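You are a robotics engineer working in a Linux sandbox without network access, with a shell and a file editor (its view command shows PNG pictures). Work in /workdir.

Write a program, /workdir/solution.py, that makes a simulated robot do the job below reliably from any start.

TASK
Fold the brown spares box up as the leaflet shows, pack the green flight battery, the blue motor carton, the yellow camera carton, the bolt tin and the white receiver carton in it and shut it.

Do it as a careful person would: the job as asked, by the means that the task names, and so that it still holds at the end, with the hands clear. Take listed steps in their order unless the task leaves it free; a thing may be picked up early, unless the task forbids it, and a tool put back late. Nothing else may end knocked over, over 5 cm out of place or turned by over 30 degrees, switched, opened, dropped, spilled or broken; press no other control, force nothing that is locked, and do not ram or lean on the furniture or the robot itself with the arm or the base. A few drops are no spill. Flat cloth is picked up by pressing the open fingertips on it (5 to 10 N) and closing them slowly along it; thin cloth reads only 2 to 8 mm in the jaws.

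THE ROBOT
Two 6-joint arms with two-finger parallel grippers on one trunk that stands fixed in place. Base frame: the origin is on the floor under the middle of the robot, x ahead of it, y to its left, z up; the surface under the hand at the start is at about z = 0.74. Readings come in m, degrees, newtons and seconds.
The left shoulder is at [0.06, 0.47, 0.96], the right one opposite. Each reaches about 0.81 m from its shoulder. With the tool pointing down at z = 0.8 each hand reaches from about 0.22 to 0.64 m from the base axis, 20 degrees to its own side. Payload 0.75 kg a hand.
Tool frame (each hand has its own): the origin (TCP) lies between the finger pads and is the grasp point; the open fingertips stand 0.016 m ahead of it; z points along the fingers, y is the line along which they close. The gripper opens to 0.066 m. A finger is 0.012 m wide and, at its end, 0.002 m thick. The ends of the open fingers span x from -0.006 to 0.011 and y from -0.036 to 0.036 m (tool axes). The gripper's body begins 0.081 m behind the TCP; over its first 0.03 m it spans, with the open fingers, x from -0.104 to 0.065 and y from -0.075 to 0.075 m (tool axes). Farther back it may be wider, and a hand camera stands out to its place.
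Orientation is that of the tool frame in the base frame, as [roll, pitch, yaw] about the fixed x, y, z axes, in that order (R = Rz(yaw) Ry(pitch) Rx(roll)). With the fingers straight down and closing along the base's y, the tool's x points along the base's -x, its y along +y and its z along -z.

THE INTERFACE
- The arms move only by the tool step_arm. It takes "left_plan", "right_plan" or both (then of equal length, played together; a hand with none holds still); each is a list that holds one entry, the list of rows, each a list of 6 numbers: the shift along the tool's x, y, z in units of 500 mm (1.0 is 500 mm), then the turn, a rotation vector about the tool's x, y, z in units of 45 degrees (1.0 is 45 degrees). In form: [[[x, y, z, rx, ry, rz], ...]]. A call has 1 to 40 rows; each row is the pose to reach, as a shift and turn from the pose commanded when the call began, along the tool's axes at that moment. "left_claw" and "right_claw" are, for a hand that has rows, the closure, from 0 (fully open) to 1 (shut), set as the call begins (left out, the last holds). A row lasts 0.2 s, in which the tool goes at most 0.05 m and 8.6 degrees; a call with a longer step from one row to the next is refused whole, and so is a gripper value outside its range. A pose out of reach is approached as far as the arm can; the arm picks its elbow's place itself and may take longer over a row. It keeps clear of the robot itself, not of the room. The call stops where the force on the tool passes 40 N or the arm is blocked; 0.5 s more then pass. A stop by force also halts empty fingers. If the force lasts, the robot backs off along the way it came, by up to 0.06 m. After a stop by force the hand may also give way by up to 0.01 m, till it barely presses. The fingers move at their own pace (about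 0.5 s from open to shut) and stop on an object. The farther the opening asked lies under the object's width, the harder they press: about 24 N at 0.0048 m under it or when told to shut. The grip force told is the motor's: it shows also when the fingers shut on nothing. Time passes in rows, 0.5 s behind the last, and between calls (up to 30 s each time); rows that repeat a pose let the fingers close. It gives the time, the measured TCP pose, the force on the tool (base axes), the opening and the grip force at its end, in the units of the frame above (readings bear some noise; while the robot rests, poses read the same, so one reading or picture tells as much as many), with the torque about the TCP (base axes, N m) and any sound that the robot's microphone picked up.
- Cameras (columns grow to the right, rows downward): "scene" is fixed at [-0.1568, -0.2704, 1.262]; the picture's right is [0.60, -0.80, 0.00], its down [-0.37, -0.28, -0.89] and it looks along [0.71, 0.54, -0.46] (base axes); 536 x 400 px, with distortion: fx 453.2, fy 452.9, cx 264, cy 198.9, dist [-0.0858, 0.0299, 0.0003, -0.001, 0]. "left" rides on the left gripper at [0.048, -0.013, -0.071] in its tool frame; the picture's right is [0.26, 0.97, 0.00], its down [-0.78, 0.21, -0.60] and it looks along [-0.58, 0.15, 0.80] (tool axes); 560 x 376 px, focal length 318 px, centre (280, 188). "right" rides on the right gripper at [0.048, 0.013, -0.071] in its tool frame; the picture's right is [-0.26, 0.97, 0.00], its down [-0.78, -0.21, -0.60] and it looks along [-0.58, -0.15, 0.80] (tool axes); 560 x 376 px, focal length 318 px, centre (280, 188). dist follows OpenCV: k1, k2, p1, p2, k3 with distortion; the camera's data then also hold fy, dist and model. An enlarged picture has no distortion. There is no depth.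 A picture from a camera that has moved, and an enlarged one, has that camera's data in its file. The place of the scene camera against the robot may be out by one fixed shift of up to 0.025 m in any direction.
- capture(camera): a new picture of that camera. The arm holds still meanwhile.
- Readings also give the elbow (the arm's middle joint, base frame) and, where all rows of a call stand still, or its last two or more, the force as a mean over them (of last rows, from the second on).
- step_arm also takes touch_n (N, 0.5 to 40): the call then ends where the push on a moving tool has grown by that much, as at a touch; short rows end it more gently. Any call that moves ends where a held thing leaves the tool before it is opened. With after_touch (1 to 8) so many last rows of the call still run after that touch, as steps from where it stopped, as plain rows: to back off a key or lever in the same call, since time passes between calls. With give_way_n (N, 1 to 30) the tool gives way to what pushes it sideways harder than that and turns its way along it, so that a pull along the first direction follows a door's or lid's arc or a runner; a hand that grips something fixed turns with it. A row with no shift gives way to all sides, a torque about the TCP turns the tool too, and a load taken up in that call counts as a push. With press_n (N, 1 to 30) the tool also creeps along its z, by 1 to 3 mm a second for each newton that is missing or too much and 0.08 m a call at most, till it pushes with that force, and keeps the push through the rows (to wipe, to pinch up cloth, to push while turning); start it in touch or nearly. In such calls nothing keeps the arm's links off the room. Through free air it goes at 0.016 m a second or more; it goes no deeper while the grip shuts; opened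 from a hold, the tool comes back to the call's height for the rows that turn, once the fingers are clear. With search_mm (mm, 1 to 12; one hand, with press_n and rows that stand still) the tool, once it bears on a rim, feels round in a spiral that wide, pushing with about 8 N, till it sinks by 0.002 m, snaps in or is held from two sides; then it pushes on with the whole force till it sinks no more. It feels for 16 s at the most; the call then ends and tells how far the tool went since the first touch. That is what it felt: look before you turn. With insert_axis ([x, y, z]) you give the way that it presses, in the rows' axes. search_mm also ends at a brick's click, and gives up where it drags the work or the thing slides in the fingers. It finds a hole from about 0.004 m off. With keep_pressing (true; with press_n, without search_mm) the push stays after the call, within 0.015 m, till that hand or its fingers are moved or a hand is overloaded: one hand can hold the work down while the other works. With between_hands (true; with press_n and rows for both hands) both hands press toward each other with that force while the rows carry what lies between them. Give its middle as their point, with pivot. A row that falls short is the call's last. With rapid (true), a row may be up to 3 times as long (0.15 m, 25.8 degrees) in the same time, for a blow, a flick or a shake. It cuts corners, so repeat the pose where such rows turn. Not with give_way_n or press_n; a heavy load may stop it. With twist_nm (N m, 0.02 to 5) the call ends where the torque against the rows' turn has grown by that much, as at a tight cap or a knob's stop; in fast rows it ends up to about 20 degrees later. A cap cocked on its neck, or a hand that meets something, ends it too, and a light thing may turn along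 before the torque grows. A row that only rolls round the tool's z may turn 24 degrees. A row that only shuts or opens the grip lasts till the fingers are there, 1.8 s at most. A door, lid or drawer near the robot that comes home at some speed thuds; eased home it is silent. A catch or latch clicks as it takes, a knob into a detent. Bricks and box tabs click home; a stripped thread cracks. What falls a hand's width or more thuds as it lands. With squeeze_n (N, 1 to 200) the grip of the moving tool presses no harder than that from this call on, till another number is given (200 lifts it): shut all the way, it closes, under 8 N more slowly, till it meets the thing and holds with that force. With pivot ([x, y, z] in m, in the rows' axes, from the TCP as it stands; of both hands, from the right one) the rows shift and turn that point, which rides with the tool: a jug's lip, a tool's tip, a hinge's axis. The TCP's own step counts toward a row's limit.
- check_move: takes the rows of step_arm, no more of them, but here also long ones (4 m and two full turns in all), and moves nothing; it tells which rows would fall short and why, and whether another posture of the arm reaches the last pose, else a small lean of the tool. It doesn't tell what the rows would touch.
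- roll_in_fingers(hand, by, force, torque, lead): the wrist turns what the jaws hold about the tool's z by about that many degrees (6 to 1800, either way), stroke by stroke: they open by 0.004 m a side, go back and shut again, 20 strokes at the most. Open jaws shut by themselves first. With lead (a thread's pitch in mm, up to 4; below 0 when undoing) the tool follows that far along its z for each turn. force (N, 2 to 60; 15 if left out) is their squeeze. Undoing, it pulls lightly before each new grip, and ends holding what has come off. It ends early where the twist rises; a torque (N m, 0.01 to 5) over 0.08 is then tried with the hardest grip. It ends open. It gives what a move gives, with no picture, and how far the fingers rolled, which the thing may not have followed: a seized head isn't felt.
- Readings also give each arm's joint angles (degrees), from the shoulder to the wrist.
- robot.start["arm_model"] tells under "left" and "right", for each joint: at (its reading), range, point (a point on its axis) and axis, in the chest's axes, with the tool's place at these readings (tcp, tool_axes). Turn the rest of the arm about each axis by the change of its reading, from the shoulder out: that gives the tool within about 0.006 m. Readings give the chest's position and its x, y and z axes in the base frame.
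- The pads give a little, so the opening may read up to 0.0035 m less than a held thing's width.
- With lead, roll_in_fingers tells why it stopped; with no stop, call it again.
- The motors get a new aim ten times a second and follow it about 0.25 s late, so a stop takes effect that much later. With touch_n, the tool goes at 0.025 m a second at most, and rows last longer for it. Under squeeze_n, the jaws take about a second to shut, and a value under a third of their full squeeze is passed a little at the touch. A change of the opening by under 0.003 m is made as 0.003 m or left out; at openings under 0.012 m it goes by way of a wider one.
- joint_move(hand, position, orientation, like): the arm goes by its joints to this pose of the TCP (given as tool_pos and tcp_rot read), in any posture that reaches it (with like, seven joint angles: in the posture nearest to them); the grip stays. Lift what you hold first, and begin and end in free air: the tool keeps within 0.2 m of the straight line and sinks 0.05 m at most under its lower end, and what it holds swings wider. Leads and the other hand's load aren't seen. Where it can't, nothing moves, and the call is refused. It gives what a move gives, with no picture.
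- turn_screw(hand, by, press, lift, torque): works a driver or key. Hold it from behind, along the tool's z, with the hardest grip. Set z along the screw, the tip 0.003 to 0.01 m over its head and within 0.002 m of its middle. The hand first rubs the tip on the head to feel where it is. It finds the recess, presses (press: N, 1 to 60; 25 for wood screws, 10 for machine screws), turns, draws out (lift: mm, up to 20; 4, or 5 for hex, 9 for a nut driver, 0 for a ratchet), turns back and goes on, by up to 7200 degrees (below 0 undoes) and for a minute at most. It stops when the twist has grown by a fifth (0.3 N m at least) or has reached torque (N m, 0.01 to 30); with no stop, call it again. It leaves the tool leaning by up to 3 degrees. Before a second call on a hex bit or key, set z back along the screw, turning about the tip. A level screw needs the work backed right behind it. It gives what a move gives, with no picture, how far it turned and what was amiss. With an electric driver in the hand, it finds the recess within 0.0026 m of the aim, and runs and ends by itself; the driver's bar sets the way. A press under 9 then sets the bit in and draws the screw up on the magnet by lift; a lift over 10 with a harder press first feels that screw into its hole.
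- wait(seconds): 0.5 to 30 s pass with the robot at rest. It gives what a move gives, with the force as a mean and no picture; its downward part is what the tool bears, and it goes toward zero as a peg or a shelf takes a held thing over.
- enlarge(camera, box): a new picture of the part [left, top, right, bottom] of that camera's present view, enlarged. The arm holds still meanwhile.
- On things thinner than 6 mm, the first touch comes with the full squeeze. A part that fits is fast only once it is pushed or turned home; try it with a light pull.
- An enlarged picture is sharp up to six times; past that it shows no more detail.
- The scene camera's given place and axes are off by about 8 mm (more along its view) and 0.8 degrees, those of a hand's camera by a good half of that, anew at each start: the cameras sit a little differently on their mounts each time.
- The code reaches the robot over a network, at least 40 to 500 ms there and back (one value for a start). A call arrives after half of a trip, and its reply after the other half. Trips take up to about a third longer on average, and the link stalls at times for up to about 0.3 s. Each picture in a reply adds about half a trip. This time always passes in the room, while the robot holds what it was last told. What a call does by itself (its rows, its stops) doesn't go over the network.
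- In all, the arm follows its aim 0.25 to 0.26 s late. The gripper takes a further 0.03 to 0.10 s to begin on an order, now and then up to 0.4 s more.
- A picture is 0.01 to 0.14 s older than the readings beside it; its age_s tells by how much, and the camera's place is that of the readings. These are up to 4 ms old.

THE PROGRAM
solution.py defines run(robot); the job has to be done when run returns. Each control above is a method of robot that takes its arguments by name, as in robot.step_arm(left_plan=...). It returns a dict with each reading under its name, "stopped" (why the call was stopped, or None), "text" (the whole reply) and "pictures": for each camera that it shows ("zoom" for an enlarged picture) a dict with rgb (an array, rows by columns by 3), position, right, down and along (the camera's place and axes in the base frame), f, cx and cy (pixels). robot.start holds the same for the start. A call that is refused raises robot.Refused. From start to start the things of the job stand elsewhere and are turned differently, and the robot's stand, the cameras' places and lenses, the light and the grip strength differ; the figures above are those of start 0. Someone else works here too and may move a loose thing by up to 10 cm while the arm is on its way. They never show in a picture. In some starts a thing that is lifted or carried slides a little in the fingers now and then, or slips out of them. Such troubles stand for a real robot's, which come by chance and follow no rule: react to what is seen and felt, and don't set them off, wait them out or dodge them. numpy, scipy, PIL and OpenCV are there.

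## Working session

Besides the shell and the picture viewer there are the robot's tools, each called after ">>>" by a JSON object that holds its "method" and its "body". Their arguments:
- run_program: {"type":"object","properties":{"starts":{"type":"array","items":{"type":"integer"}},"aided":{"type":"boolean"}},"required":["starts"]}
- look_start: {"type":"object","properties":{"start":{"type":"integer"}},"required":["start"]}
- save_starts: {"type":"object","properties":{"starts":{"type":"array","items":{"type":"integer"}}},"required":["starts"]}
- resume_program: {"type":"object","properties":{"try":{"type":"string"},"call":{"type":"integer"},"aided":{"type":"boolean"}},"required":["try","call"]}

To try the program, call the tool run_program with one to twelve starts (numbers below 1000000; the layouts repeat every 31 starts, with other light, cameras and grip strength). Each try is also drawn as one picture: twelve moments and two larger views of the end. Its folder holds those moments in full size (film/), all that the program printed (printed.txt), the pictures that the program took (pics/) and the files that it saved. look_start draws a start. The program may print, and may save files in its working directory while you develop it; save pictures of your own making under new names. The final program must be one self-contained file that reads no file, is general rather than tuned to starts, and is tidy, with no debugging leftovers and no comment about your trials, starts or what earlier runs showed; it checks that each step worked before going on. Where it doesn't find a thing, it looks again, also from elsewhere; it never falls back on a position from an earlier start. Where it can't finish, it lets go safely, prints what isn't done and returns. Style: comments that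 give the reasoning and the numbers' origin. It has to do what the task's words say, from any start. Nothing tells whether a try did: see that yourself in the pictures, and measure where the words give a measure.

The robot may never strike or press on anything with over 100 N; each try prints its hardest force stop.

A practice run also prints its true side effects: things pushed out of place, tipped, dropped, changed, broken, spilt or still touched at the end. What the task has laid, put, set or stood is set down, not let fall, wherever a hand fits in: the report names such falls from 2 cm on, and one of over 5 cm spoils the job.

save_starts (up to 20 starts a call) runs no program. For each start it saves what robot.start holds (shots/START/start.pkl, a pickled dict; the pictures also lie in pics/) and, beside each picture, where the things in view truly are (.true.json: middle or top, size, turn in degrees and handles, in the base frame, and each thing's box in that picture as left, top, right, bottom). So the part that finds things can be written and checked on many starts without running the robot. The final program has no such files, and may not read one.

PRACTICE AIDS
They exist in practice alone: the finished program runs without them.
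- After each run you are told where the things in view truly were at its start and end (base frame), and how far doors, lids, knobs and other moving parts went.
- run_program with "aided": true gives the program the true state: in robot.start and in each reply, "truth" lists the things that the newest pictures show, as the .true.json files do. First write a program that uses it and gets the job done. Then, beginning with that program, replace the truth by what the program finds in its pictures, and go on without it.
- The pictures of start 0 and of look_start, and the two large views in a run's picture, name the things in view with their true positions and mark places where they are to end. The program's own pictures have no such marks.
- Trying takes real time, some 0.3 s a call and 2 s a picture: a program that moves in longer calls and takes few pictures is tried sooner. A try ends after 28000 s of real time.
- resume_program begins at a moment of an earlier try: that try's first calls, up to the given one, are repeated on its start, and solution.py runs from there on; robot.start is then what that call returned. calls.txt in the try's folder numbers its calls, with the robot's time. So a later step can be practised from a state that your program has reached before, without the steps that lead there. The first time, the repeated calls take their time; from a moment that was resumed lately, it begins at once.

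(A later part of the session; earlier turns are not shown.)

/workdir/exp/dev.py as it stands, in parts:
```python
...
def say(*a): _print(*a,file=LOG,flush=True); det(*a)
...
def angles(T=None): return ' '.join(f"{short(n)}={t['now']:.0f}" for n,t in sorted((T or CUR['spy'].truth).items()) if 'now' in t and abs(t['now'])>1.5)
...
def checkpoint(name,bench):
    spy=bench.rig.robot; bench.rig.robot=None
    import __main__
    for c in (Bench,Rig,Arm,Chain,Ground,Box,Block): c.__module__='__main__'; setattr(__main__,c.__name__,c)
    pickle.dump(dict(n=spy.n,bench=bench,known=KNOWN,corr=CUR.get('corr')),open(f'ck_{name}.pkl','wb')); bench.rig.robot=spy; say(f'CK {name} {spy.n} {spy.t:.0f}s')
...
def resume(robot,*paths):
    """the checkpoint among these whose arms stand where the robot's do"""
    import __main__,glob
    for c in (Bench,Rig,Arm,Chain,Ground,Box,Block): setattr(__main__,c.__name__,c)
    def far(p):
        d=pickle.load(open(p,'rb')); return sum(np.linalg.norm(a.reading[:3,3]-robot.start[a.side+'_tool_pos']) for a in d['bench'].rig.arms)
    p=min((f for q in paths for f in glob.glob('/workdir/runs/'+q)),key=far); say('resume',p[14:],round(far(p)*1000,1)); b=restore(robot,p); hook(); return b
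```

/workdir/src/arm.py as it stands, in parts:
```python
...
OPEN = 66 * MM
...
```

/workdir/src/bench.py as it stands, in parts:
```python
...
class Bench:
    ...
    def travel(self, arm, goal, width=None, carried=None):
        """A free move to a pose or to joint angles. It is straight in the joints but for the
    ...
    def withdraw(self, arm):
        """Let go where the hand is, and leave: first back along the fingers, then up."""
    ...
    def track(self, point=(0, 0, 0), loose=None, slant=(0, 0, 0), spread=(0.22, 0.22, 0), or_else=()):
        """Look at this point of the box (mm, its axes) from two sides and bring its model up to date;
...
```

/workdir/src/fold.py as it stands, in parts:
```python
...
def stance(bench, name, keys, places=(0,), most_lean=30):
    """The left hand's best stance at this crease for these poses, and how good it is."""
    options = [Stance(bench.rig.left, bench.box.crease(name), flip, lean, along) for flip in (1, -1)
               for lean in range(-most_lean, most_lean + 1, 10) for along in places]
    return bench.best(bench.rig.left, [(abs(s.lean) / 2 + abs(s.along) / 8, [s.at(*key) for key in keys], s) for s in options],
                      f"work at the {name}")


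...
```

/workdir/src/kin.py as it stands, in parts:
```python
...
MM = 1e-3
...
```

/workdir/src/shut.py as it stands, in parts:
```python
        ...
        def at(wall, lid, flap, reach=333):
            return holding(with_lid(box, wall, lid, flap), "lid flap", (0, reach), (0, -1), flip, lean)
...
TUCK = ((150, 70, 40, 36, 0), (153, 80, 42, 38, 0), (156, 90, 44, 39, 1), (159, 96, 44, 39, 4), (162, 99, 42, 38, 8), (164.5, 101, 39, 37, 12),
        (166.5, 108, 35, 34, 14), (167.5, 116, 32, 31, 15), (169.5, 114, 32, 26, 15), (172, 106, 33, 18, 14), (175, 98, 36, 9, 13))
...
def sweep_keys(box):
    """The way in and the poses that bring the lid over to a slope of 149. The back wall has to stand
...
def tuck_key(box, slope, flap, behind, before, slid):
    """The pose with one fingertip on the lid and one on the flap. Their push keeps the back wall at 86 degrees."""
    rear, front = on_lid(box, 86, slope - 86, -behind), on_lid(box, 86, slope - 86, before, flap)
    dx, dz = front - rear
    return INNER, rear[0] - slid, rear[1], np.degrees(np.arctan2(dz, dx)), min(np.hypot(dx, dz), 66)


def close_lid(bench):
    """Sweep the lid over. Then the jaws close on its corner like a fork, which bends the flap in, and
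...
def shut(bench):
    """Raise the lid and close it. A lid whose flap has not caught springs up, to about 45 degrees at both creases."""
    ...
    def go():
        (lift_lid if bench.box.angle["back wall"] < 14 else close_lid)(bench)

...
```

```bash
cd /workdir; cat > tk <<'E'
#!/bin/bash
# tk run start from n
W=260 ./dt $1 $2 | awk -v a=$3 -v n=${4:-40} '$1>=a && $1<a+n' | sed 's/ l go<[a-z_]*//; s/ FW=[0-9]*//; s/ IW=[0-9]*//; s/ [LR][FB]E=[0-9]*//g; s/ [LR]S=[0-9]*//g; s/ WT=[0-9]*//; s/ [LR]LW=[0-9]*//g; s/\[-\?[0-9.]* \(-\?[0-9.]* -\?[0-9.]*\)\] \[-\?[0-9.]* /[\1] [/' | cut -c1-150
E
chmod +x tk; ./tk 094 18 862 24
```

```text
 862 1663s l go [18.2 204.4] [84.1 204.3] w=65.9 g=0 F=[-11. 4. -1.] | BW=86 L=9 LF=63 @420,422,1,176
 863 1664s l go [-13.3 205.8] [52.5 200.4] w=66.0 g=0 F=[-10. 5. -2.] | BW=90 L=16 LF=63 @421,430,1,176
 864 1666s l go [-37.5 199.8] [27.5 188.9] w=65.9 g=1 F=[-2. 1. 6.] | BW=90 L=26 LF=63 @421,430,1,176
 865 1667s l go [-59.9 189.4] [3.9 172.5] w=66.0 g=1 F=[-2. 3. 5.] | L=37 LF=63 @421,430,1,176
 866 1668s l go [-77.7 176.6] [-15.6 154.2] w=66.0 g=0 F=[-4. 2. 5.] | L=47 LF=63 @421,430,1,176
 867 1669s l go [-87.7 163.9] [-26.7 139.3] w=65.8 g=0 F=[-2. 1. 7.] | L=54 LF=63 @421,430,1,176
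 868 1670s l go [-78.3 133.9] [-13.2 124.] w=65.9 g=0 F=[-3. 1. 5.] | L=56 LF=63 @421,430,1,176
 869 1672s l go [-76.5 118.] [-10.6 120.9] w=66.0 g=1 F=[2. -0. 4.] | L=59 LF=82 @420,430,1,176
 870 1674s l go [-75.4 101.6] [-13.3 112.9] w=63.1 g=0 F=[5. 2. 2.] | L=69 LF=86 @420,430,1,176
 871 1675s l go [-75.8 88.] [-15.4 106.8] w=63.3 g=1 F=[9. 1. 1.] | L=72 LF=92 @421,427,1,176
 872 1676s l go [-77.6 77.5] [-23.9 100.3] w=58.3 g=0 F=[9. 2. 2.] | L=75 LF=94 @420,419,1,176
 873 1678s l go [-80.5 69.5] [-32.3 94.9] w=54.5 g=1 F=[8. 2. 3.] | L=77 LF=92 @420,411,1,176
 874 1679s l go [-79.6 62.1] [-37. 89.4] w=50.6 g=0 F=[9. 3. 2.] | L=79 LF=94 @419,407,1,176
 875 1681s l go [-78.3 59.2] [-45.7 85.9] w=42.2 g=0 F=[11. 3. 3.] | L=81 LF=95 @418,401,1,176
 876 1682s l go [-80.4 59.8] [-55.3 83.9] w=34.8 g=1 F=[8. 3. 3.] | L=82 LF=92 @418,394,1,176
 877 1684s l go [-82.4 60.2] [-55. 81.7] w=34.8 g=0 F=[-10. -4. -3.] | L=83 LF=92 @418,394,1,176
 878 1686s l go [-87.6 60.4] [-56.1 75.3] w=34.8 g=0 F=[-10. -3. -3.] | L=85 LF=91 @418,394,1,176
 879 1688s l go [-93. 59.8] [-56. 67.2] w=37.7 g=0 F=[-10. -2. -4.] | L=88 LF=90 @418,394,1,176
 880 1690s l go [-125.1 69.4] [-59.5 66.] w=65.7 g=0 F=[-11. -2. -3.] | L=88 LF=90 @418,394,1,176
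 881 1692s l go [-125.7 63.2] [-60.2 59.5] w=65.7 g=0 F=[-0. 1. 5.] | L=91 LF=89 @418,394,1,176
 882 1693s l go [-126.1 57.8] [-60.5 54.1] w=65.7 g=0 F=[-2. 0. 7.] | L=92 LF=87 @418,394,1,176
 883 1695s l close_lid [-126. 176.8] [-60.4 173.6] w=65.7 g=0 F=[2. 1. -7.] | L=93 LF=87 @418,394,1,176
 884 1700s l swing<travel [23.3 267.2] [-0.7 241.9] w=65.7 g=0 F=[18. 2. -5.] | L=93 LF=87 @418,394,1,176
```

```bash
cd /workdir; cat > exp/x95.py <<'E'
from dev import *
@guarded
def run(robot):
    b=resume(robot,'093_start18/ck_l854.pkl'); CUR['high']=.4
    G=globals(); rig=b.rig
    sweep=sweep_keys(b.box); st=stance(b,'front wall',sweep[::2],most_lean=10)[0]
    b.travel(st.arm, st.at(*sweep[0]), OPEN)
    for key in sweep[1:]+[tuck_key(b.box,*r) for r in TUCK[:4]]: st.go(rig,key,.012,width=key[4]*MM,rest=0,loaded=True)
    b.withdraw(st.arm); say(angles())
    f=G['close_lid']
    def g(bench):
        checkpoint('l%d'%bench.rig.robot.n,bench); f(bench); say(angles())
    G['close_lid']=g
    b.track((0, 60, 60), {"back wall": (0, 92), "lid": (-3, 93)}, spread=(0.55, 0.15, 0), or_else=[{"back wall":45,"lid":45}])
    try: shut(b)
    except Trouble as t: say('GAVE UP',t)
    say(angles())
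E
./b exp/x95.py
```

```text
(no output)
```

>>> {"method": "resume_program", "body": {"try": "093_start18", "call": 854, "aided": true}}

```text
start 18: the program ran to its end; ended at 1737 s after 53 calls; force stops 0; side effects: none; picture: runs/095_start18/film.png
truly, at the start (base frame, m): brown spares box middle [0.388, 0.255, 0.741], turned 165.0 degrees; green flight battery middle [0.474, -0.177, 0.76], turned -78.0 degrees; brown spares box inside top [0.387, 0.254, 0.743], turned 165.0 degrees; blue motor carton middle [0.344, -0.187, 0.759], turned -77.0 degrees; yellow camera carton middle [0.417, -0.225, 0.759], turned -86.0 degrees; bolt tin middle [0.543, -0.213, 0.756], turned -81.0 degrees; white receiver carton middle [0.576, -0.143, 0.756], turned -87.0 degrees; brown spares box back wall middle [0.358, 0.142, 0.741], turned to -0.0 degrees (shut 90.0, open 0.0); video goggles middle [0.414, -0.39, 0.766], turned -90.0 degrees; purple antenna middle [0.539, -0.36, 0.773], turned -90.0 degrees; brown spares box lid middle [0.33, 0.033, 0.741], turned to -0.0 degrees (shut 90.0, open 0.0); purple antenna middle [0.539, -0.42, 0.773], turned -90.0 degrees; brown spares box right back ear middle [0.24, 0.173, 0.741], turned to 0.0 degrees (shut 90.0, open 0.0); brown spares box right lid wing middle [0.221, 0.058, 0.741], turned to 0.0 degrees (shut 90.0, open 0.0); brown spares box left back ear middle [0.476, 0.112, 0.741], turned to 0.0 degrees (shut 90.0, open 0.0); picking board middle [0.462, -0.192, 0.743], turned -81.0 degrees
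truly, at the end (base frame, m): brown spares box right lid wing middle [0.322, 0.393, 0.772], turned to 87.9 degrees (shut 90.0, open 0.0); brown spares box lid middle [0.415, 0.383, 0.792], turned to 92.5 degrees (shut 90.0, open 0.0); brown spares box right side middle [0.319, 0.397, 0.767], turned to 89.3 degrees (shut 90.0, open 0.0); brown spares box back wall middle [0.408, 0.298, 0.767], turned to 87.5 degrees (shut 90.0, open 0.0); brown spares box wall top middle [0.422, 0.478, 0.793], turned to 82.6 degrees (shut 90.0, open 0.0); brown spares box inner wall middle [0.422, 0.475, 0.768], turned to 96.6 degrees (shut 90.0, open 0.0); brown spares box front wall middle [0.422, 0.482, 0.767], turned to 89.5 degrees (shut 90.0, open 0.0); brown spares box left side middle [0.512, 0.383, 0.767], turned to 89.3 degrees (shut 90.0, open 0.0); purple antenna middle [0.539, -0.42, 0.773], turned -90.0 degrees; purple antenna middle [0.539, -0.36, 0.773], turned -90.0 degrees; video goggles middle [0.414, -0.39, 0.766], turned -90.0 degrees; antenna holder middle [0.539, -0.39, 0.749], turned -90.0 degrees; folded orange t-shirt middle [0.444, 0.682, 0.771], turned -89.0 degrees; black tray middle [0.439, -0.618, 0.757], turned -90.0 degrees
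truly, parts that move: brown spares box back wall turns from 90 (shut) to 0 (open) degrees: -0 at the start, -0 to 90.5 on the way, 87.5 at the end; brown spares box lid turns from 90 (shut) to 0 (open) degrees: -0 at the start, -0 to 92.5 on the way, 92.5 at the end; brown spares box right back ear turns from 90 (shut) to 0 (open) degrees: 0 at the start, 0 to 90 on the way, 89.6 at the end; brown spares box right lid wing turns from 90 (shut) to 0 (open) degrees: 0 at the start, 0 to 87.9 on the way, 87.9 at the end; brown spares box left back ear turns from 90 (shut) to 0 (open) degrees: 0 at the start, 0 to 90 on the way, 89.6 at the end; brown spares box left side turns from 90 (shut) to 0 (open) degrees: 88.9 at the start, 88.9 to 89.3 on the way, 89.3 at the end; brown spares box left lid wing turns from 90 (shut) to 0 (open) degrees: 88.7 at the start, 88.6 to 88.7 on the way, 88.6 at the end; brown spares box wall top turns from 90 (shut) to 0 (open) degrees: 82.5 at the start, 82.5 to 82.6 on the way, 82.6 at the end
```

```bash
cd /workdir; W=170 ./lg 095 18; ./tk 095 18 878 36
```

```text
resume 093_start18/ck_l854.pkl 0.6
 WITHDRAW left None
FW=90 IW=97 LLW=89 LS=89 L=40 LF=63 RLW=87 RS=89 WT=82
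 878 1685s fit 0.99*2 e -1,1,-0.7 @416,421,176 BW 44/44 L 35/36
CK l878 878 1685s
FW=90 IW=97 LLW=89 LS=89 L=92 LF=87 RLW=88 RS=89 WT=83
 907 1736s fit 1.01*4 e -1,1,-0.7 @412,394,176 BW 87/88 L 90/92
BW=88 IW=97 LBE=90 L=92 LF=87 RBE=90 RLW=88 RS=89 WT=83
 878 1685s fit 0.99*2 e -1,1,-0.7 @416,421,176 BW 44/44 L 35/36
 879 1690s l swing<travel [215.5 147.7] [270.8 111.7] w=66.0 g=0 F=[11. -13. -0.] | BW=44 L=36 LF=63 @419,417,1,176
 880 1692s l go [156.1 59.1] [211.4 23.] w=66.0 g=0 F=[-2. 2. 3.] | BW=44 L=36 LF=63 @419,417,1,176
 881 1693s l go [135.6 60.2] [191.1 24.5] w=66.0 g=0 F=[-11. 11. -5.] | BW=46 L=36 LF=63 @419,417,1,176
 882 1694s l go [111.4 72.] [166.7 36.2] w=65.9 g=0 F=[-9. 10. -5.] | BW=66 L=39 LF=63 @419,418,1,176
 883 1695s l go [94.5 78.1] [149.9 42.4] w=65.9 g=0 F=[-11. 9. -5.] | BW=76 L=42 LF=63 @419,418,1,176
 884 1696s l go [68.7 89.] [123.9 53.] w=65.9 g=0 F=[-10. 9. -4.] | BW=84 L=47 LF=63 @419,419,1,176
 885 1698s l go [38.8 103.1] [94.3 67.4] w=65.9 g=0 F=[-10. 8. -4.] | BW=88 L=52 LF=63 @419,421,1,176
 886 1699s l go [-2.9 122.3] [52.5 86.3] w=66.0 g=0 F=[-9. 6. -4.] | BW=89 L=56 LF=63 @419,421,1,176
 887 1701s l go [-38. 145.2] [17.4 109.3] w=66.0 g=0 F=[-11. 5. -4.] | BW=88 L=58 LF=63 @419,421,1,176
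 888 1703s l go [-81.5 133.1] [-16.3 123.4] w=66.0 g=0 F=[-9. 1. -2.] | L=60 LF=63 @419,421,1,176
 889 1705s l go [-80.4 117.7] [-14.5 120.6] w=66.0 g=0 F=[-1. -1. 5.] | L=66 LF=68 @419,421,1,176
 890 1706s l go [-79.5 101.9] [-17.4 113.4] w=63.1 g=1 F=[3. 0. 2.] | L=69 LF=79 @419,421,1,176
 891 1708s l go [-78.5 87.3] [-18.2 105.9] w=63.1 g=0 F=[11. 1. 1.] | L=72 LF=88 @419,420,1,176
 892 1709s l go [-76.4 77.5] [-22.7 100.1] w=58.3 g=1 F=[9. 2. 2.] | L=74 LF=94 @418,416,1,176
 893 1710s l go [-78.1 68.7] [-29.9 94.1] w=54.5 g=1 F=[9. 2. 3.] | L=77 LF=95 @417,409,1,176
 894 1711s l go [-78.1 61.7] [-35.6 89.4] w=50.7 g=1 F=[6. 1. 4.] | L=79 LF=95 @417,404,1,176
 895 1713s l go [-78.7 59.5] [-46. 86.2] w=42.2 g=0 F=[9. 3. 3.] | L=81 LF=95 @416,397,1,176
 896 1714s l go [-80.1 59.8] [-55.2 83.9] w=34.7 g=1 F=[10. 3. 3.] | L=82 LF=92 @415,390,1,176
 897 1716s l go [-82.1 60.9] [-54.9 82.4] w=34.7 g=0 F=[-10. -4. -4.] | L=83 LF=92 @415,390,1,176
 898 1718s l go [-87.7 60.3] [-56.3 75.] w=34.7 g=1 F=[-10. -4. -4.] | L=85 LF=91 @415,390,1,176
 899 1720s l go [-92.4 60.9] [-55.5 68.4] w=37.6 g=0 F=[-10. -4. -4.] | L=87 LF=91 @415,390,1,176
 900 1722s l go [-124.8 69.] [-59.2 65.8] w=65.6 g=0 F=[-9. -1. -4.] | L=88 LF=90 @415,390,1,176
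 901 1724s l go [-125.4 63.8] [-60. 60.3] w=65.5 g=0 F=[-3. -1. 6.] | L=90 LF=89 @415,390,1,176
 902 1725s l go [-125.8 57.6] [-60.4 54.2] w=65.5 g=0 F=[-4. -0. 6.] | L=92 LF=87 @415,390,1,176
 903 1727s l close_lid [-125.8 178.6] [-60.3 175.1] w=65.6 g=0 F=[2. -1. -7.] | L=92 LF=87 @415,390,1,176
 904 1732s l swing<travel [23.2 267.3] [-0.6 242.] w=65.6 g=0 F=[8. 1. -0.] | BW=88 L=92 LF=87 @415,390,1,176
 906 1736s l swing<travel [30.2 250.1] [93.3 258.7] w=65.6 g=0 F=[-9. 3. 4.] | BW=88 L=92 LF=87 @415,390,1,176
 907 1736s fit 1.01*4 e -1,1,-0.7 @412,394,176 BW 87/88 L 90/92
```

```bash
cd /workdir; cat > exp/x96.py <<'E'
from dev import *
@guarded
def run(robot):
    b=resume(robot,'093_start18/ck_l854.pkl'); CUR['high']=.4
    G=globals(); rig=b.rig
    sweep=sweep_keys(b.box); st=stance(b,'front wall',sweep[::2],most_lean=10)[0]
    b.travel(st.arm, st.at(*sweep[0]), OPEN)
    for key in sweep[1:]+[tuck_key(b.box,*r) for r in ((150,70,40,30,-6),(155,78,40,28,-6),(160,84,40,26,-6),(164,84,40,26,-7),(166.5,84,40,26,-7))]: st.go(rig,key,.012,width=key[4]*MM,rest=0,loaded=True)
    b.withdraw(st.arm); say(angles())
    f=G['close_lid']
    def g(bench):
        checkpoint('l%d'%bench.rig.robot.n,bench); f(bench); say(angles())
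    G['close_lid']=g
    b.track((0, 60, 60), {"back wall": (0, 92), "lid": (-3, 93)}, spread=(0.55, 0.15, 0), or_else=[{"back wall":45,"lid":45},{"back wall":88,"lid":85}])
    try: shut(b)
    except Trouble as t: say('GAVE UP',t)
    say(angles())
E
./b exp/x96.py
```

```text
(no output)
```

>>> {"method": "resume_program", "body": {"try": "093_start18", "call": 854, "aided": true}}

```text
start 18: the program ran to its end; ended at 1740 s after 54 calls; force stops 0; side effects: none; picture: runs/096_start18/film.png
truly, at the start (base frame, m): brown spares box middle [0.388, 0.255, 0.741], turned 165.0 degrees; green flight battery middle [0.474, -0.177, 0.76], turned -78.0 degrees; brown spares box inside top [0.387, 0.254, 0.743], turned 165.0 degrees; blue motor carton middle [0.344, -0.187, 0.759], turned -77.0 degrees; yellow camera carton middle [0.417, -0.225, 0.759], turned -86.0 degrees; bolt tin middle [0.543, -0.213, 0.756], turned -81.0 degrees; white receiver carton middle [0.576, -0.143, 0.756], turned -87.0 degrees; brown spares box back wall middle [0.358, 0.142, 0.741], turned to -0.0 degrees (shut 90.0, open 0.0); video goggles middle [0.414, -0.39, 0.766], turned -90.0 degrees; purple antenna middle [0.539, -0.36, 0.773], turned -90.0 degrees; brown spares box lid middle [0.33, 0.033, 0.741], turned to -0.0 degrees (shut 90.0, open 0.0); purple antenna middle [0.539, -0.42, 0.773], turned -90.0 degrees; brown spares box right back ear middle [0.24, 0.173, 0.741], turned to 0.0 degrees (shut 90.0, open 0.0); brown spares box right lid wing middle [0.221, 0.058, 0.741], turned to 0.0 degrees (shut 90.0, open 0.0); brown spares box left back ear middle [0.476, 0.112, 0.741], turned to 0.0 degrees (shut 90.0, open 0.0); picking board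 middle [0.462, -0.192, 0.743], turned -81.0 degrees
truly, at the end (base frame, m): brown spares box right lid wing middle [0.323, 0.404, 0.772], turned to 87.9 degrees (shut 90.0, open 0.0); brown spares box lid middle [0.416, 0.395, 0.792], turned to 92.5 degrees (shut 90.0, open 0.0); brown spares box right side middle [0.32, 0.409, 0.767], turned to 89.3 degrees (shut 90.0, open 0.0); brown spares box back wall middle [0.41, 0.309, 0.767], turned to 87.6 degrees (shut 90.0, open 0.0); brown spares box wall top middle [0.422, 0.49, 0.793], turned to 82.6 degrees (shut 90.0, open 0.0); brown spares box inner wall middle [0.422, 0.486, 0.768], turned to 96.6 degrees (shut 90.0, open 0.0); brown spares box front wall middle [0.423, 0.493, 0.767], turned to 89.5 degrees (shut 90.0, open 0.0); brown spares box left side middle [0.513, 0.395, 0.767], turned to 89.3 degrees (shut 90.0, open 0.0); purple antenna middle [0.539, -0.42, 0.773], turned -90.0 degrees; purple antenna middle [0.539, -0.36, 0.773], turned -90.0 degrees; video goggles middle [0.414, -0.39, 0.766], turned -90.0 degrees; antenna holder middle [0.539, -0.39, 0.749], turned -90.0 degrees; folded orange t-shirt middle [0.444, 0.682, 0.771], turned -89.0 degrees; black tray middle [0.439, -0.618, 0.757], turned -90.0 degrees
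truly, parts that move: brown spares box back wall turns from 90 (shut) to 0 (open) degrees: -0 at the start, -0 to 90.5 on the way, 87.6 at the end; brown spares box lid turns from 90 (shut) to 0 (open) degrees: -0 at the start, -0 to 92.5 on the way, 92.5 at the end; brown spares box right back ear turns from 90 (shut) to 0 (open) degrees: 0 at the start, 0 to 89.7 on the way, 89.7 at the end; brown spares box right lid wing turns from 90 (shut) to 0 (open) degrees: 0 at the start, 0 to 87.9 on the way, 87.9 at the end; brown spares box left back ear turns from 90 (shut) to 0 (open) degrees: 0 at the start, 0 to 90 on the way, 89.7 at the end; brown spares box left side turns from 90 (shut) to 0 (open) degrees: 88.9 at the start, 88.9 to 89.3 on the way, 89.3 at the end; brown spares box left lid wing turns from 90 (shut) to 0 (open) degrees: 88.7 at the start, 88.6 to 88.7 on the way, 88.6 at the end; brown spares box wall top turns from 90 (shut) to 0 (open) degrees: 82.5 at the start, 82.5 to 82.6 on the way, 82.6 at the end
```

```bash
cd /workdir; W=170 ./lg 096 18; ./tk 096 18 871 36
```

```text
resume 093_start18/ck_l854.pkl 0.6
 WITHDRAW left None
FW=90 IW=97 LLW=89 LS=89 L=56 LF=63 RLW=87 RS=89 WT=82
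 879 1686s fit 0.99*3 e -1,2,-0.5 @417,431,176 BW 47/46 L 39/40
CK l879 879 1686s
FW=90 IW=97 LLW=89 LS=89 L=92 LF=87 RLW=88 RS=89 WT=83
 908 1740s fit 1.01*5 e -1,3,-0.6 @413,404,176 BW 89/88 L 89/92
BW=88 IW=97 LBE=90 L=92 LF=87 RBE=90 RLW=88 RS=89 WT=83
 871 1672s l go [-80.3 89.9] [-29.1 100.1] w=52.2 g=1 F=[1. -0. 4.] | L=74 LF=80 @420,428,1,176
 872 1673s l go [-83.8 76.6] [-33.4 90.4] w=52.2 g=1 F=[11. 3. 1.] | L=78 LF=79 @420,428,1,176
 873 1674s l go [-84.4 70.2] [-34.8 86.3] w=52.2 g=1 F=[12. 2. 3.] | L=80 LF=79 @420,428,1,176
 874 1676s l withdraw [-92.4 73.1] [-29.6 93.3] w=66.0 g=0 F=[-4. -0. -6.] | L=77 LF=72 @420,428,1,176
 875 1678s l withdraw [-98.3 157.7] [-35.5 177.9] w=66.0 g=0 F=[1. 1. -7.] | L=56 LF=63 @420,428,1,176
 876 1682s l swing<travel [56.5 267.9] [32.3 242.6] w=66.0 g=0 F=[18. 1. -5.] | BW=46 L=40 LF=63 @420,428,1,176
 878 1686s l swing<travel [64.4 250.1] [127.9 258.7] w=66.0 g=0 F=[-9. 4. 4.] | BW=46 L=40 LF=63 @420,428,1,176
 879 1686s fit 0.99*3 e -1,2,-0.5 @417,431,176 BW 47/46 L 39/40
 880 1693s l swing<travel [210.7 150.8] [265.9 114.5] w=66.0 g=0 F=[11. -13. -1.] | BW=46 L=40 LF=63 @420,428,1,176
 881 1695s l go [152.5 60.5] [207.7 24.5] w=66.0 g=0 F=[-3. 4. 3.] | BW=46 L=40 LF=63 @420,428,1,176
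 882 1696s l go [132.4 62.5] [187.7 26.5] w=66.0 g=0 F=[-10. 10. -5.] | BW=47 L=41 LF=63 @420,428,1,176
 883 1697s l go [111.5 71.9] [166.9 36.1] w=65.9 g=0 F=[-10. 9. -4.] | BW=64 L=43 LF=63 @420,428,1,176
 884 1698s l go [93.8 78.2] [149.2 42.6] w=65.9 g=0 F=[-11. 8. -4.] | BW=75 L=46 LF=63 @420,428,1,176
 885 1700s l go [68.4 88.7] [123.7 52.9] w=65.9 g=0 F=[-10. 8. -4.] | BW=82 L=52 LF=63 @420,429,1,176
 886 1701s l go [38. 103.2] [93.4 67.4] w=65.9 g=0 F=[-10. 8. -3.] | BW=85 L=55 LF=63 @420,430,1,176
 887 1703s l go [-3.4 121.8] [52.1 86.] w=66.0 g=0 F=[-10. 6. -4.] | BW=86 L=60 LF=63 @420,430,1,176
 888 1704s l go [-39.1 145.2] [16.3 109.2] w=66.0 g=0 F=[-10. 5. -4.] | BW=84 L=63 LF=63 @420,430,1,176
 889 1706s l go [-82.5 133.5] [-17.3 123.8] w=66.0 g=0 F=[-4. 1. -4.] | L=63 LF=63 @420,430,1,176
 890 1708s l go [-81.1 117.6] [-15.2 120.6] w=66.0 g=0 F=[11. 1. 0.] | L=66 LF=67 @420,430,1,176
 891 1709s l go [-80.9 102.3] [-18.8 113.7] w=63.1 g=0 F=[9. 2. 1.] | L=69 LF=78 @420,430,1,176
 892 1711s l go [-79.8 88.] [-19.6 106.9] w=63.1 g=0 F=[10. 3. 1.] | L=72 LF=87 @420,429,1,176
 893 1712s l go [-77.6 77.5] [-23.8 100.1] w=58.3 g=1 F=[9. 3. 2.] | L=74 LF=94 @419,425,1,176
 894 1713s l go [-79.9 68.6] [-31.8 94.2] w=54.5 g=0 F=[9. 3. 2.] | L=77 LF=92 @418,417,1,176
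 895 1715s l go [-80.4 62.1] [-38. 89.5] w=50.5 g=0 F=[8. 2. 3.] | L=79 LF=93 @418,412,1,176
 896 1716s l go [-78.9 59.1] [-45.5 86.3] w=43.0 g=0 F=[9. 3. 3.] | L=81 LF=94 @417,407,1,176
 897 1718s l go [-78.4 59.4] [-52.4 84.3] w=36.0 g=0 F=[8. 3. 3.] | L=82 LF=94 @416,403,1,176
 898 1719s l go [-80. 61.1] [-54. 81.7] w=33.1 g=0 F=[-9. -5. -4.] | L=83 LF=92 @416,402,1,176
 899 1721s l go [-86.6 61.] [-53.8 76.3] w=36.2 g=0 F=[-9. -3. -4.] | L=85 LF=92 @416,402,1,176
 900 1723s l go [-89.9 60.7] [-54.5 67.8] w=36.1 g=0 F=[-10. -3. -3.] | L=88 LF=90 @416,402,1,176
 901 1726s l go [-122.8 69.9] [-56.9 66.4] w=66.0 g=0 F=[-10. -1. -4.] | L=88 LF=90 @416,402,1,176
 902 1727s l go [-123.6 62.7] [-57.7 59.1] w=66.0 g=0 F=[-3. 1. 6.] | L=91 LF=89 @416,402,1,176
 903 1728s l go [-123.8 57.7] [-57.9 54.1] w=66.0 g=0 F=[-0. 1. 5.] | L=92 LF=87 @416,402,1,176
 904 1731s l close_lid [-124.6 176.9] [-58.7 173.3] w=66.0 g=0 F=[2. 1. -7.] | L=92 LF=87 @416,402,1,176
 905 1736s l swing<travel [25.1 266.6] [0.9 241.3] w=66.0 g=0 F=[18. 2. -5.] | BW=88 L=92 LF=87 @416,402,1,176
```

```bash
cd /workdir; cat > exp/x97.py <<'E'
from dev import *
@guarded
def run(robot):
    b=resume(robot,'093_start18/ck_l854.pkl'); CUR['high']=.4
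    G=globals(); rig=b.rig
    f=G['tuck_key']
    def k(box,*r):
        w,x,z,roll,width=f(box,*r); return w,x+13,z+1,roll,width
    G['tuck_key']=k
    try: close_lid(b)
    except Trouble as t: say('GAVE UP',t); b.withdraw(rig.left)
    say(angles())
E
./b exp/x97.py
```

```text
(no output)
```

>>> {"method": "resume_program", "body": {"try": "093_start18", "call": 854, "aided": true}}

```text
start 18: the program ran to its end; ended at 1696 s after 29 calls; force stops 0; side effects: none; picture: runs/097_start18/film.png
truly, at the start (base frame, m): brown spares box middle [0.388, 0.255, 0.741], turned 165.0 degrees; green flight battery middle [0.474, -0.177, 0.76], turned -78.0 degrees; brown spares box inside top [0.387, 0.254, 0.743], turned 165.0 degrees; blue motor carton middle [0.344, -0.187, 0.759], turned -77.0 degrees; yellow camera carton middle [0.417, -0.225, 0.759], turned -86.0 degrees; bolt tin middle [0.543, -0.213, 0.756], turned -81.0 degrees; white receiver carton middle [0.576, -0.143, 0.756], turned -87.0 degrees; brown spares box back wall middle [0.358, 0.142, 0.741], turned to -0.0 degrees (shut 90.0, open 0.0); video goggles middle [0.414, -0.39, 0.766], turned -90.0 degrees; purple antenna middle [0.539, -0.36, 0.773], turned -90.0 degrees; brown spares box lid middle [0.33, 0.033, 0.741], turned to -0.0 degrees (shut 90.0, open 0.0); purple antenna middle [0.539, -0.42, 0.773], turned -90.0 degrees; brown spares box right back ear middle [0.24, 0.173, 0.741], turned to 0.0 degrees (shut 90.0, open 0.0); brown spares box right lid wing middle [0.221, 0.058, 0.741], turned to 0.0 degrees (shut 90.0, open 0.0); brown spares box left back ear middle [0.476, 0.112, 0.741], turned to 0.0 degrees (shut 90.0, open 0.0); picking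 board middle [0.462, -0.192, 0.743], turned -81.0 degrees
truly, at the end (base frame, m): brown spares box middle [0.417, 0.408, 0.741], turned 176.0 degrees; green flight battery middle [0.387, 0.378, 0.757], turned -4.0 degrees; brown spares box inside top [0.417, 0.406, 0.743], turned 176.0 degrees; blue motor carton middle [0.459, 0.374, 0.756], turned -5.0 degrees; yellow camera carton middle [0.418, 0.449, 0.756], turned -3.0 degrees; bolt tin middle [0.364, 0.45, 0.753], turned -174.0 degrees; white receiver carton middle [0.476, 0.446, 0.753], turned -3.0 degrees; brown spares box wall top middle [0.423, 0.496, 0.793], turned to 82.5 degrees (shut 90.0, open 0.0); brown spares box lid flap middle [0.422, 0.488, 0.771], turned to 87.2 degrees (shut 90.0, open 0.0); brown spares box inner wall middle [0.423, 0.492, 0.768], turned to 96.6 degrees (shut 90.0, open 0.0); brown spares box lid middle [0.416, 0.401, 0.792], turned to 92.5 degrees (shut 90.0, open 0.0); brown spares box front wall middle [0.423, 0.499, 0.767], turned to 89.5 degrees (shut 90.0, open 0.0); brown spares box left lid wing middle [0.509, 0.398, 0.772], turned to 88.7 degrees (shut 90.0, open 0.0); brown spares box right lid wing middle [0.324, 0.41, 0.772], turned to 87.9 degrees (shut 90.0, open 0.0); brown spares box left side middle [0.513, 0.401, 0.767], turned to 89.3 degrees (shut 90.0, open 0.0); brown spares box right side middle [0.32, 0.415, 0.767], turned to 89.3 degrees (shut 90.0, open 0.0)
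truly, parts that move: brown spares box back wall turns from 90 (shut) to 0 (open) degrees: -0 at the start, -0 to 90.5 on the way, 90.5 at the end; brown spares box lid turns from 90 (shut) to 0 (open) degrees: -0 at the start, -0 to 92.5 on the way, 92.5 at the end; brown spares box right back ear turns from 90 (shut) to 0 (open) degrees: 0 at the start, 0 to 89.3 on the way, 89.3 at the end; brown spares box right lid wing turns from 90 (shut) to 0 (open) degrees: 0 at the start, 0 to 87.9 on the way, 87.9 at the end; brown spares box left back ear turns from 90 (shut) to 0 (open) degrees: 0 at the start, 0 to 90 on the way, 90 at the end; brown spares box left side turns from 90 (shut) to 0 (open) degrees: 88.9 at the start, 88.9 to 89.3 on the way, 89.3 at the end; brown spares box left lid wing turns from 90 (shut) to 0 (open) degrees: 88.7 at the start, 88.7 to 88.7 on the way, 88.7 at the end; brown spares box wall top turns from 90 (shut) to 0 (open) degrees: 82.5 at the start, 82.5 to 82.5 on the way, 82.5 at the end
```

```bash
cd /workdir; W=170 ./lg 097 18; ./tk 097 18 869 36
```

```text
resume 093_start18/ck_l854.pkl 0.6
FW=90 IW=97 LLW=89 LS=89 L=92 LF=87 RLW=88 RS=89 WT=82
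 869 1672s l go [-89.6 118.7] [-23.7 121.9] w=65.9 g=0 F=[10. 1. 1.] | L=59 LF=65 @420,428,1,176
 870 1673s l go [-90.9 103.4] [-26.1 115.5] w=65.9 g=1 F=[10. 2. 0.] | L=62 LF=73 @420,428,1,176
 871 1675s l go [-85.9 90.1] [-27.9 108.4] w=60.9 g=1 F=[7. 1. 2.] | L=66 LF=83 @419,428,1,176
 872 1676s l go [-81.9 79.2] [-28.3 101.7] w=58.1 g=1 F=[10. 3. 1.] | L=74 LF=86 @419,428,1,176
 873 1678s l go [-78.1 70.6] [-30.2 96.] w=54.2 g=1 F=[11. 2. 2.] | L=76 LF=94 @419,426,1,176
 874 1679s l go [-79. 63.5] [-36.9 91.] w=50.3 g=0 F=[9. 3. 1.] | L=78 LF=94 @418,420,1,176
 875 1681s l go [-79.2 60.7] [-46.6 87.4] w=42.1 g=0 F=[9. 4. 3.] | L=80 LF=95 @417,414,1,176
 876 1682s l go [-78. 60.6] [-52.3 85.4] w=35.7 g=1 F=[10. 3. 3.] | L=81 LF=96 @417,410,1,176
 877 1684s l go [-81.3 61.2] [-53.8 82.8] w=34.9 g=0 F=[-9. -5. -3.] | L=82 LF=92 @417,408,1,176
 878 1686s l go [-86.8 61.3] [-55.2 76.2] w=34.9 g=0 F=[-9. -3. -4.] | L=85 LF=92 @417,408,1,176
 879 1688s l go [-92. 61.6] [-54.7 69.2] w=38.0 g=0 F=[-10. -5. -2.] | L=87 LF=91 @417,408,1,176
 880 1691s l go [-111.2 70.5] [-45.3 66.8] w=66.0 g=0 F=[-11. -0. -3.] | L=88 LF=90 @417,408,1,176
 881 1692s l go [-111.8 63.2] [-46. 59.6] w=65.9 g=0 F=[-3. -0. 6.] | L=90 LF=89 @417,408,1,176
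 882 1693s l go [-112. 57.7] [-46.2 54.2] w=65.9 g=0 F=[-3. 0. 6.] | L=92 LF=87 @417,408,1,176
 883 1696s l close_lid [-112.8 178.4] [-47. 174.9] w=65.9 g=0 F=[3. -1. -7.] | L=92 LF=87 @417,408,1,176
```

```bash
cd /workdir; cat > exp/x98.py <<'E'
from dev import *
@guarded
def run(robot):
    b=resume(robot,'093_start18/ck_l854.pkl'); CUR['high']=.4
    G=globals(); rig=b.rig
    f=G['tuck_key']
    def k(box,slope,flap,a,bb,slid): return f(box,slope,flap-4,a,bb-min(9,bb/3),slid-6)
    G['tuck_key']=k
    try: close_lid(b)
    except Trouble as t: say('GAVE UP',t); b.withdraw(rig.left)
    say(angles())
E
./b exp/x98.py
```

```text
(no output)
```

>>> {"method": "resume_program", "body": {"try": "093_start18", "call": 854, "aided": true}}

```text
start 18: the program ran to its end; ended at 1692 s after 29 calls; force stops 0; side effects: none; picture: runs/098_start18/film.png
truly, at the start (base frame, m): brown spares box middle [0.388, 0.255, 0.741], turned 165.0 degrees; green flight battery middle [0.474, -0.177, 0.76], turned -78.0 degrees; brown spares box inside top [0.387, 0.254, 0.743], turned 165.0 degrees; blue motor carton middle [0.344, -0.187, 0.759], turned -77.0 degrees; yellow camera carton middle [0.417, -0.225, 0.759], turned -86.0 degrees; bolt tin middle [0.543, -0.213, 0.756], turned -81.0 degrees; white receiver carton middle [0.576, -0.143, 0.756], turned -87.0 degrees; brown spares box back wall middle [0.358, 0.142, 0.741], turned to -0.0 degrees (shut 90.0, open 0.0); video goggles middle [0.414, -0.39, 0.766], turned -90.0 degrees; purple antenna middle [0.539, -0.36, 0.773], turned -90.0 degrees; brown spares box lid middle [0.33, 0.033, 0.741], turned to -0.0 degrees (shut 90.0, open 0.0); purple antenna middle [0.539, -0.42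, 0.773], turned -90.0 degrees; brown spares box right back ear middle [0.24, 0.173, 0.741], turned to 0.0 degrees (shut 90.0, open 0.0); brown spares box right lid wing middle [0.221, 0.058, 0.741], turned to 0.0 degrees (shut 90.0, open 0.0); brown spares box left back ear middle [0.476, 0.112, 0.741], turned to 0.0 degrees (shut 90.0, open 0.0); picking board middle [0.462, -0.192, 0.743], turned -81.0 degrees
truly, at the end (base frame, m): brown spares box middle [0.417, 0.406, 0.741], turned 176.0 degrees; green flight battery middle [0.388, 0.376, 0.757], turned -4.0 degrees; brown spares box inside top [0.417, 0.404, 0.743], turned 176.0 degrees; blue motor carton middle [0.46, 0.371, 0.756], turned -5.0 degrees; yellow camera carton middle [0.418, 0.446, 0.756], turned -3.0 degrees; bolt tin middle [0.364, 0.445, 0.753], turned -175.0 degrees; white receiver carton middle [0.477, 0.442, 0.753], turned -3.0 degrees; brown spares box wall top middle [0.424, 0.494, 0.793], turned to 83.4 degrees (shut 90.0, open 0.0); brown spares box lid flap middle [0.423, 0.486, 0.771], turned to 87.2 degrees (shut 90.0, open 0.0); brown spares box inner wall middle [0.423, 0.49, 0.768], turned to 95.7 degrees (shut 90.0, open 0.0); brown spares box front wall middle [0.424, 0.498, 0.767], turned to 89.5 degrees (shut 90.0, open 0.0); brown spares box lid middle [0.417, 0.399, 0.792], turned to 92.5 degrees (shut 90.0, open 0.0); brown spares box left lid wing middle [0.509, 0.396, 0.772], turned to 88.6 degrees (shut 90.0, open 0.0); brown spares box right lid wing middle [0.325, 0.409, 0.772], turned to 87.9 degrees (shut 90.0, open 0.0); brown spares box left side middle [0.514, 0.399, 0.767], turned to 89.3 degrees (shut 90.0, open 0.0); brown spares box right side middle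 [0.321, 0.413, 0.767], turned to 89.3 degrees (shut 90.0, open 0.0)
truly, parts that move: brown spares box back wall turns from 90 (shut) to 0 (open) degrees: -0 at the start, -0 to 90.5 on the way, 90.5 at the end; brown spares box lid turns from 90 (shut) to 0 (open) degrees: -0 at the start, -0 to 92.5 on the way, 92.5 at the end; brown spares box right back ear turns from 90 (shut) to 0 (open) degrees: 0 at the start, 0 to 90 on the way, 90 at the end; brown spares box right lid wing turns from 90 (shut) to 0 (open) degrees: 0 at the start, 0 to 87.9 on the way, 87.9 at the end; brown spares box left back ear turns from 90 (shut) to 0 (open) degrees: 0 at the start, 0 to 90 on the way, 90 at the end; brown spares box left side turns from 90 (shut) to 0 (open) degrees: 88.9 at the start, 88.9 to 89.3 on the way, 89.3 at the end; brown spares box left lid wing turns from 90 (shut) to 0 (open) degrees: 88.7 at the start, 88.6 to 88.7 on the way, 88.6 at the end; brown spares box wall top turns from 90 (shut) to 0 (open) degrees: 82.5 at the start, 82.5 to 83.4 on the way, 83.4 at the end
```

```bash
cd /workdir; W=170 ./lg 098 18; ./tk 098 18 869 36
```

```text
resume 093_start18/ck_l854.pkl 0.6
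FW=90 IW=96 LLW=89 LS=89 L=92 LF=87 RLW=88 RS=89 WT=83
 869 1672s l go [-74. 125.6] [-15.5 121.1] w=58.7 g=1 F=[-1. -1. 6.] | L=58 LF=77 @420,432,1,176
 870 1673s l go [-75.7 111.4] [-17. 114.2] w=58.7 g=1 F=[-2. -1. 5.] | L=66 LF=79 @420,432,1,176
 871 1674s l go [-75.8 98.2] [-17.8 107.2] w=58.7 g=2 F=[-1. -2. 5.] | L=72 LF=84 @420,431,1,176
 872 1676s l go [-78.3 85.8] [-25. 99.2] w=54.9 g=1 F=[10. 1. 1.] | L=75 LF=85 @418,424,1,177
 873 1677s l go [-81. 78.8] [-32.4 94.9] w=51.2 g=1 F=[10. 1. 2.] | L=77 LF=84 @418,417,1,176
 874 1678s l go [-82.1 71.7] [-38.5 89.7] w=47.2 g=1 F=[9. 2. 1.] | L=79 LF=84 @418,412,1,176
 875 1679s l go [-80.4 72.2] [-45.1 90.] w=39.5 g=2 F=[10. 1. 9.] | L=79 LF=88 @418,410,1,176
 876 1680s l go [-78.6 68.4] [-50. 84.2] w=32.7 g=0 F=[10. 2. 3.] | L=82 LF=92 @417,406,1,176
 877 1682s l go [-79. 69.3] [-49. 82.2] w=32.7 g=0 F=[-10. -4. -2.] | L=82 LF=92 @417,406,1,176
 878 1684s l go [-84.1 65.9] [-49.6 75.2] w=35.7 g=0 F=[-10. -2. -3.] | L=85 LF=92 @417,406,1,176
 879 1685s l go [-88. 63.8] [-49.5 68.3] w=38.8 g=0 F=[-11. -4. -2.] | L=87 LF=91 @417,406,1,176
 880 1687s l go [-113.4 70.1] [-47.7 66.7] w=65.8 g=0 F=[-12. -1. -4.] | L=88 LF=90 @417,406,1,176
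 881 1688s l go [-113.8 63.3] [-48.2 59.7] w=65.7 g=0 F=[-3. -0. 6.] | L=90 LF=89 @417,406,1,176
 882 1690s l go [-114.1 57.8] [-48.4 54.3] w=65.8 g=0 F=[-3. 0. 6.] | L=92 LF=87 @417,406,1,176
 883 1692s l close_lid [-115.1 177.4] [-49.5 173.8] w=65.7 g=0 F=[2. -1. -7.] | L=92 LF=87 @417,406,1,176
```

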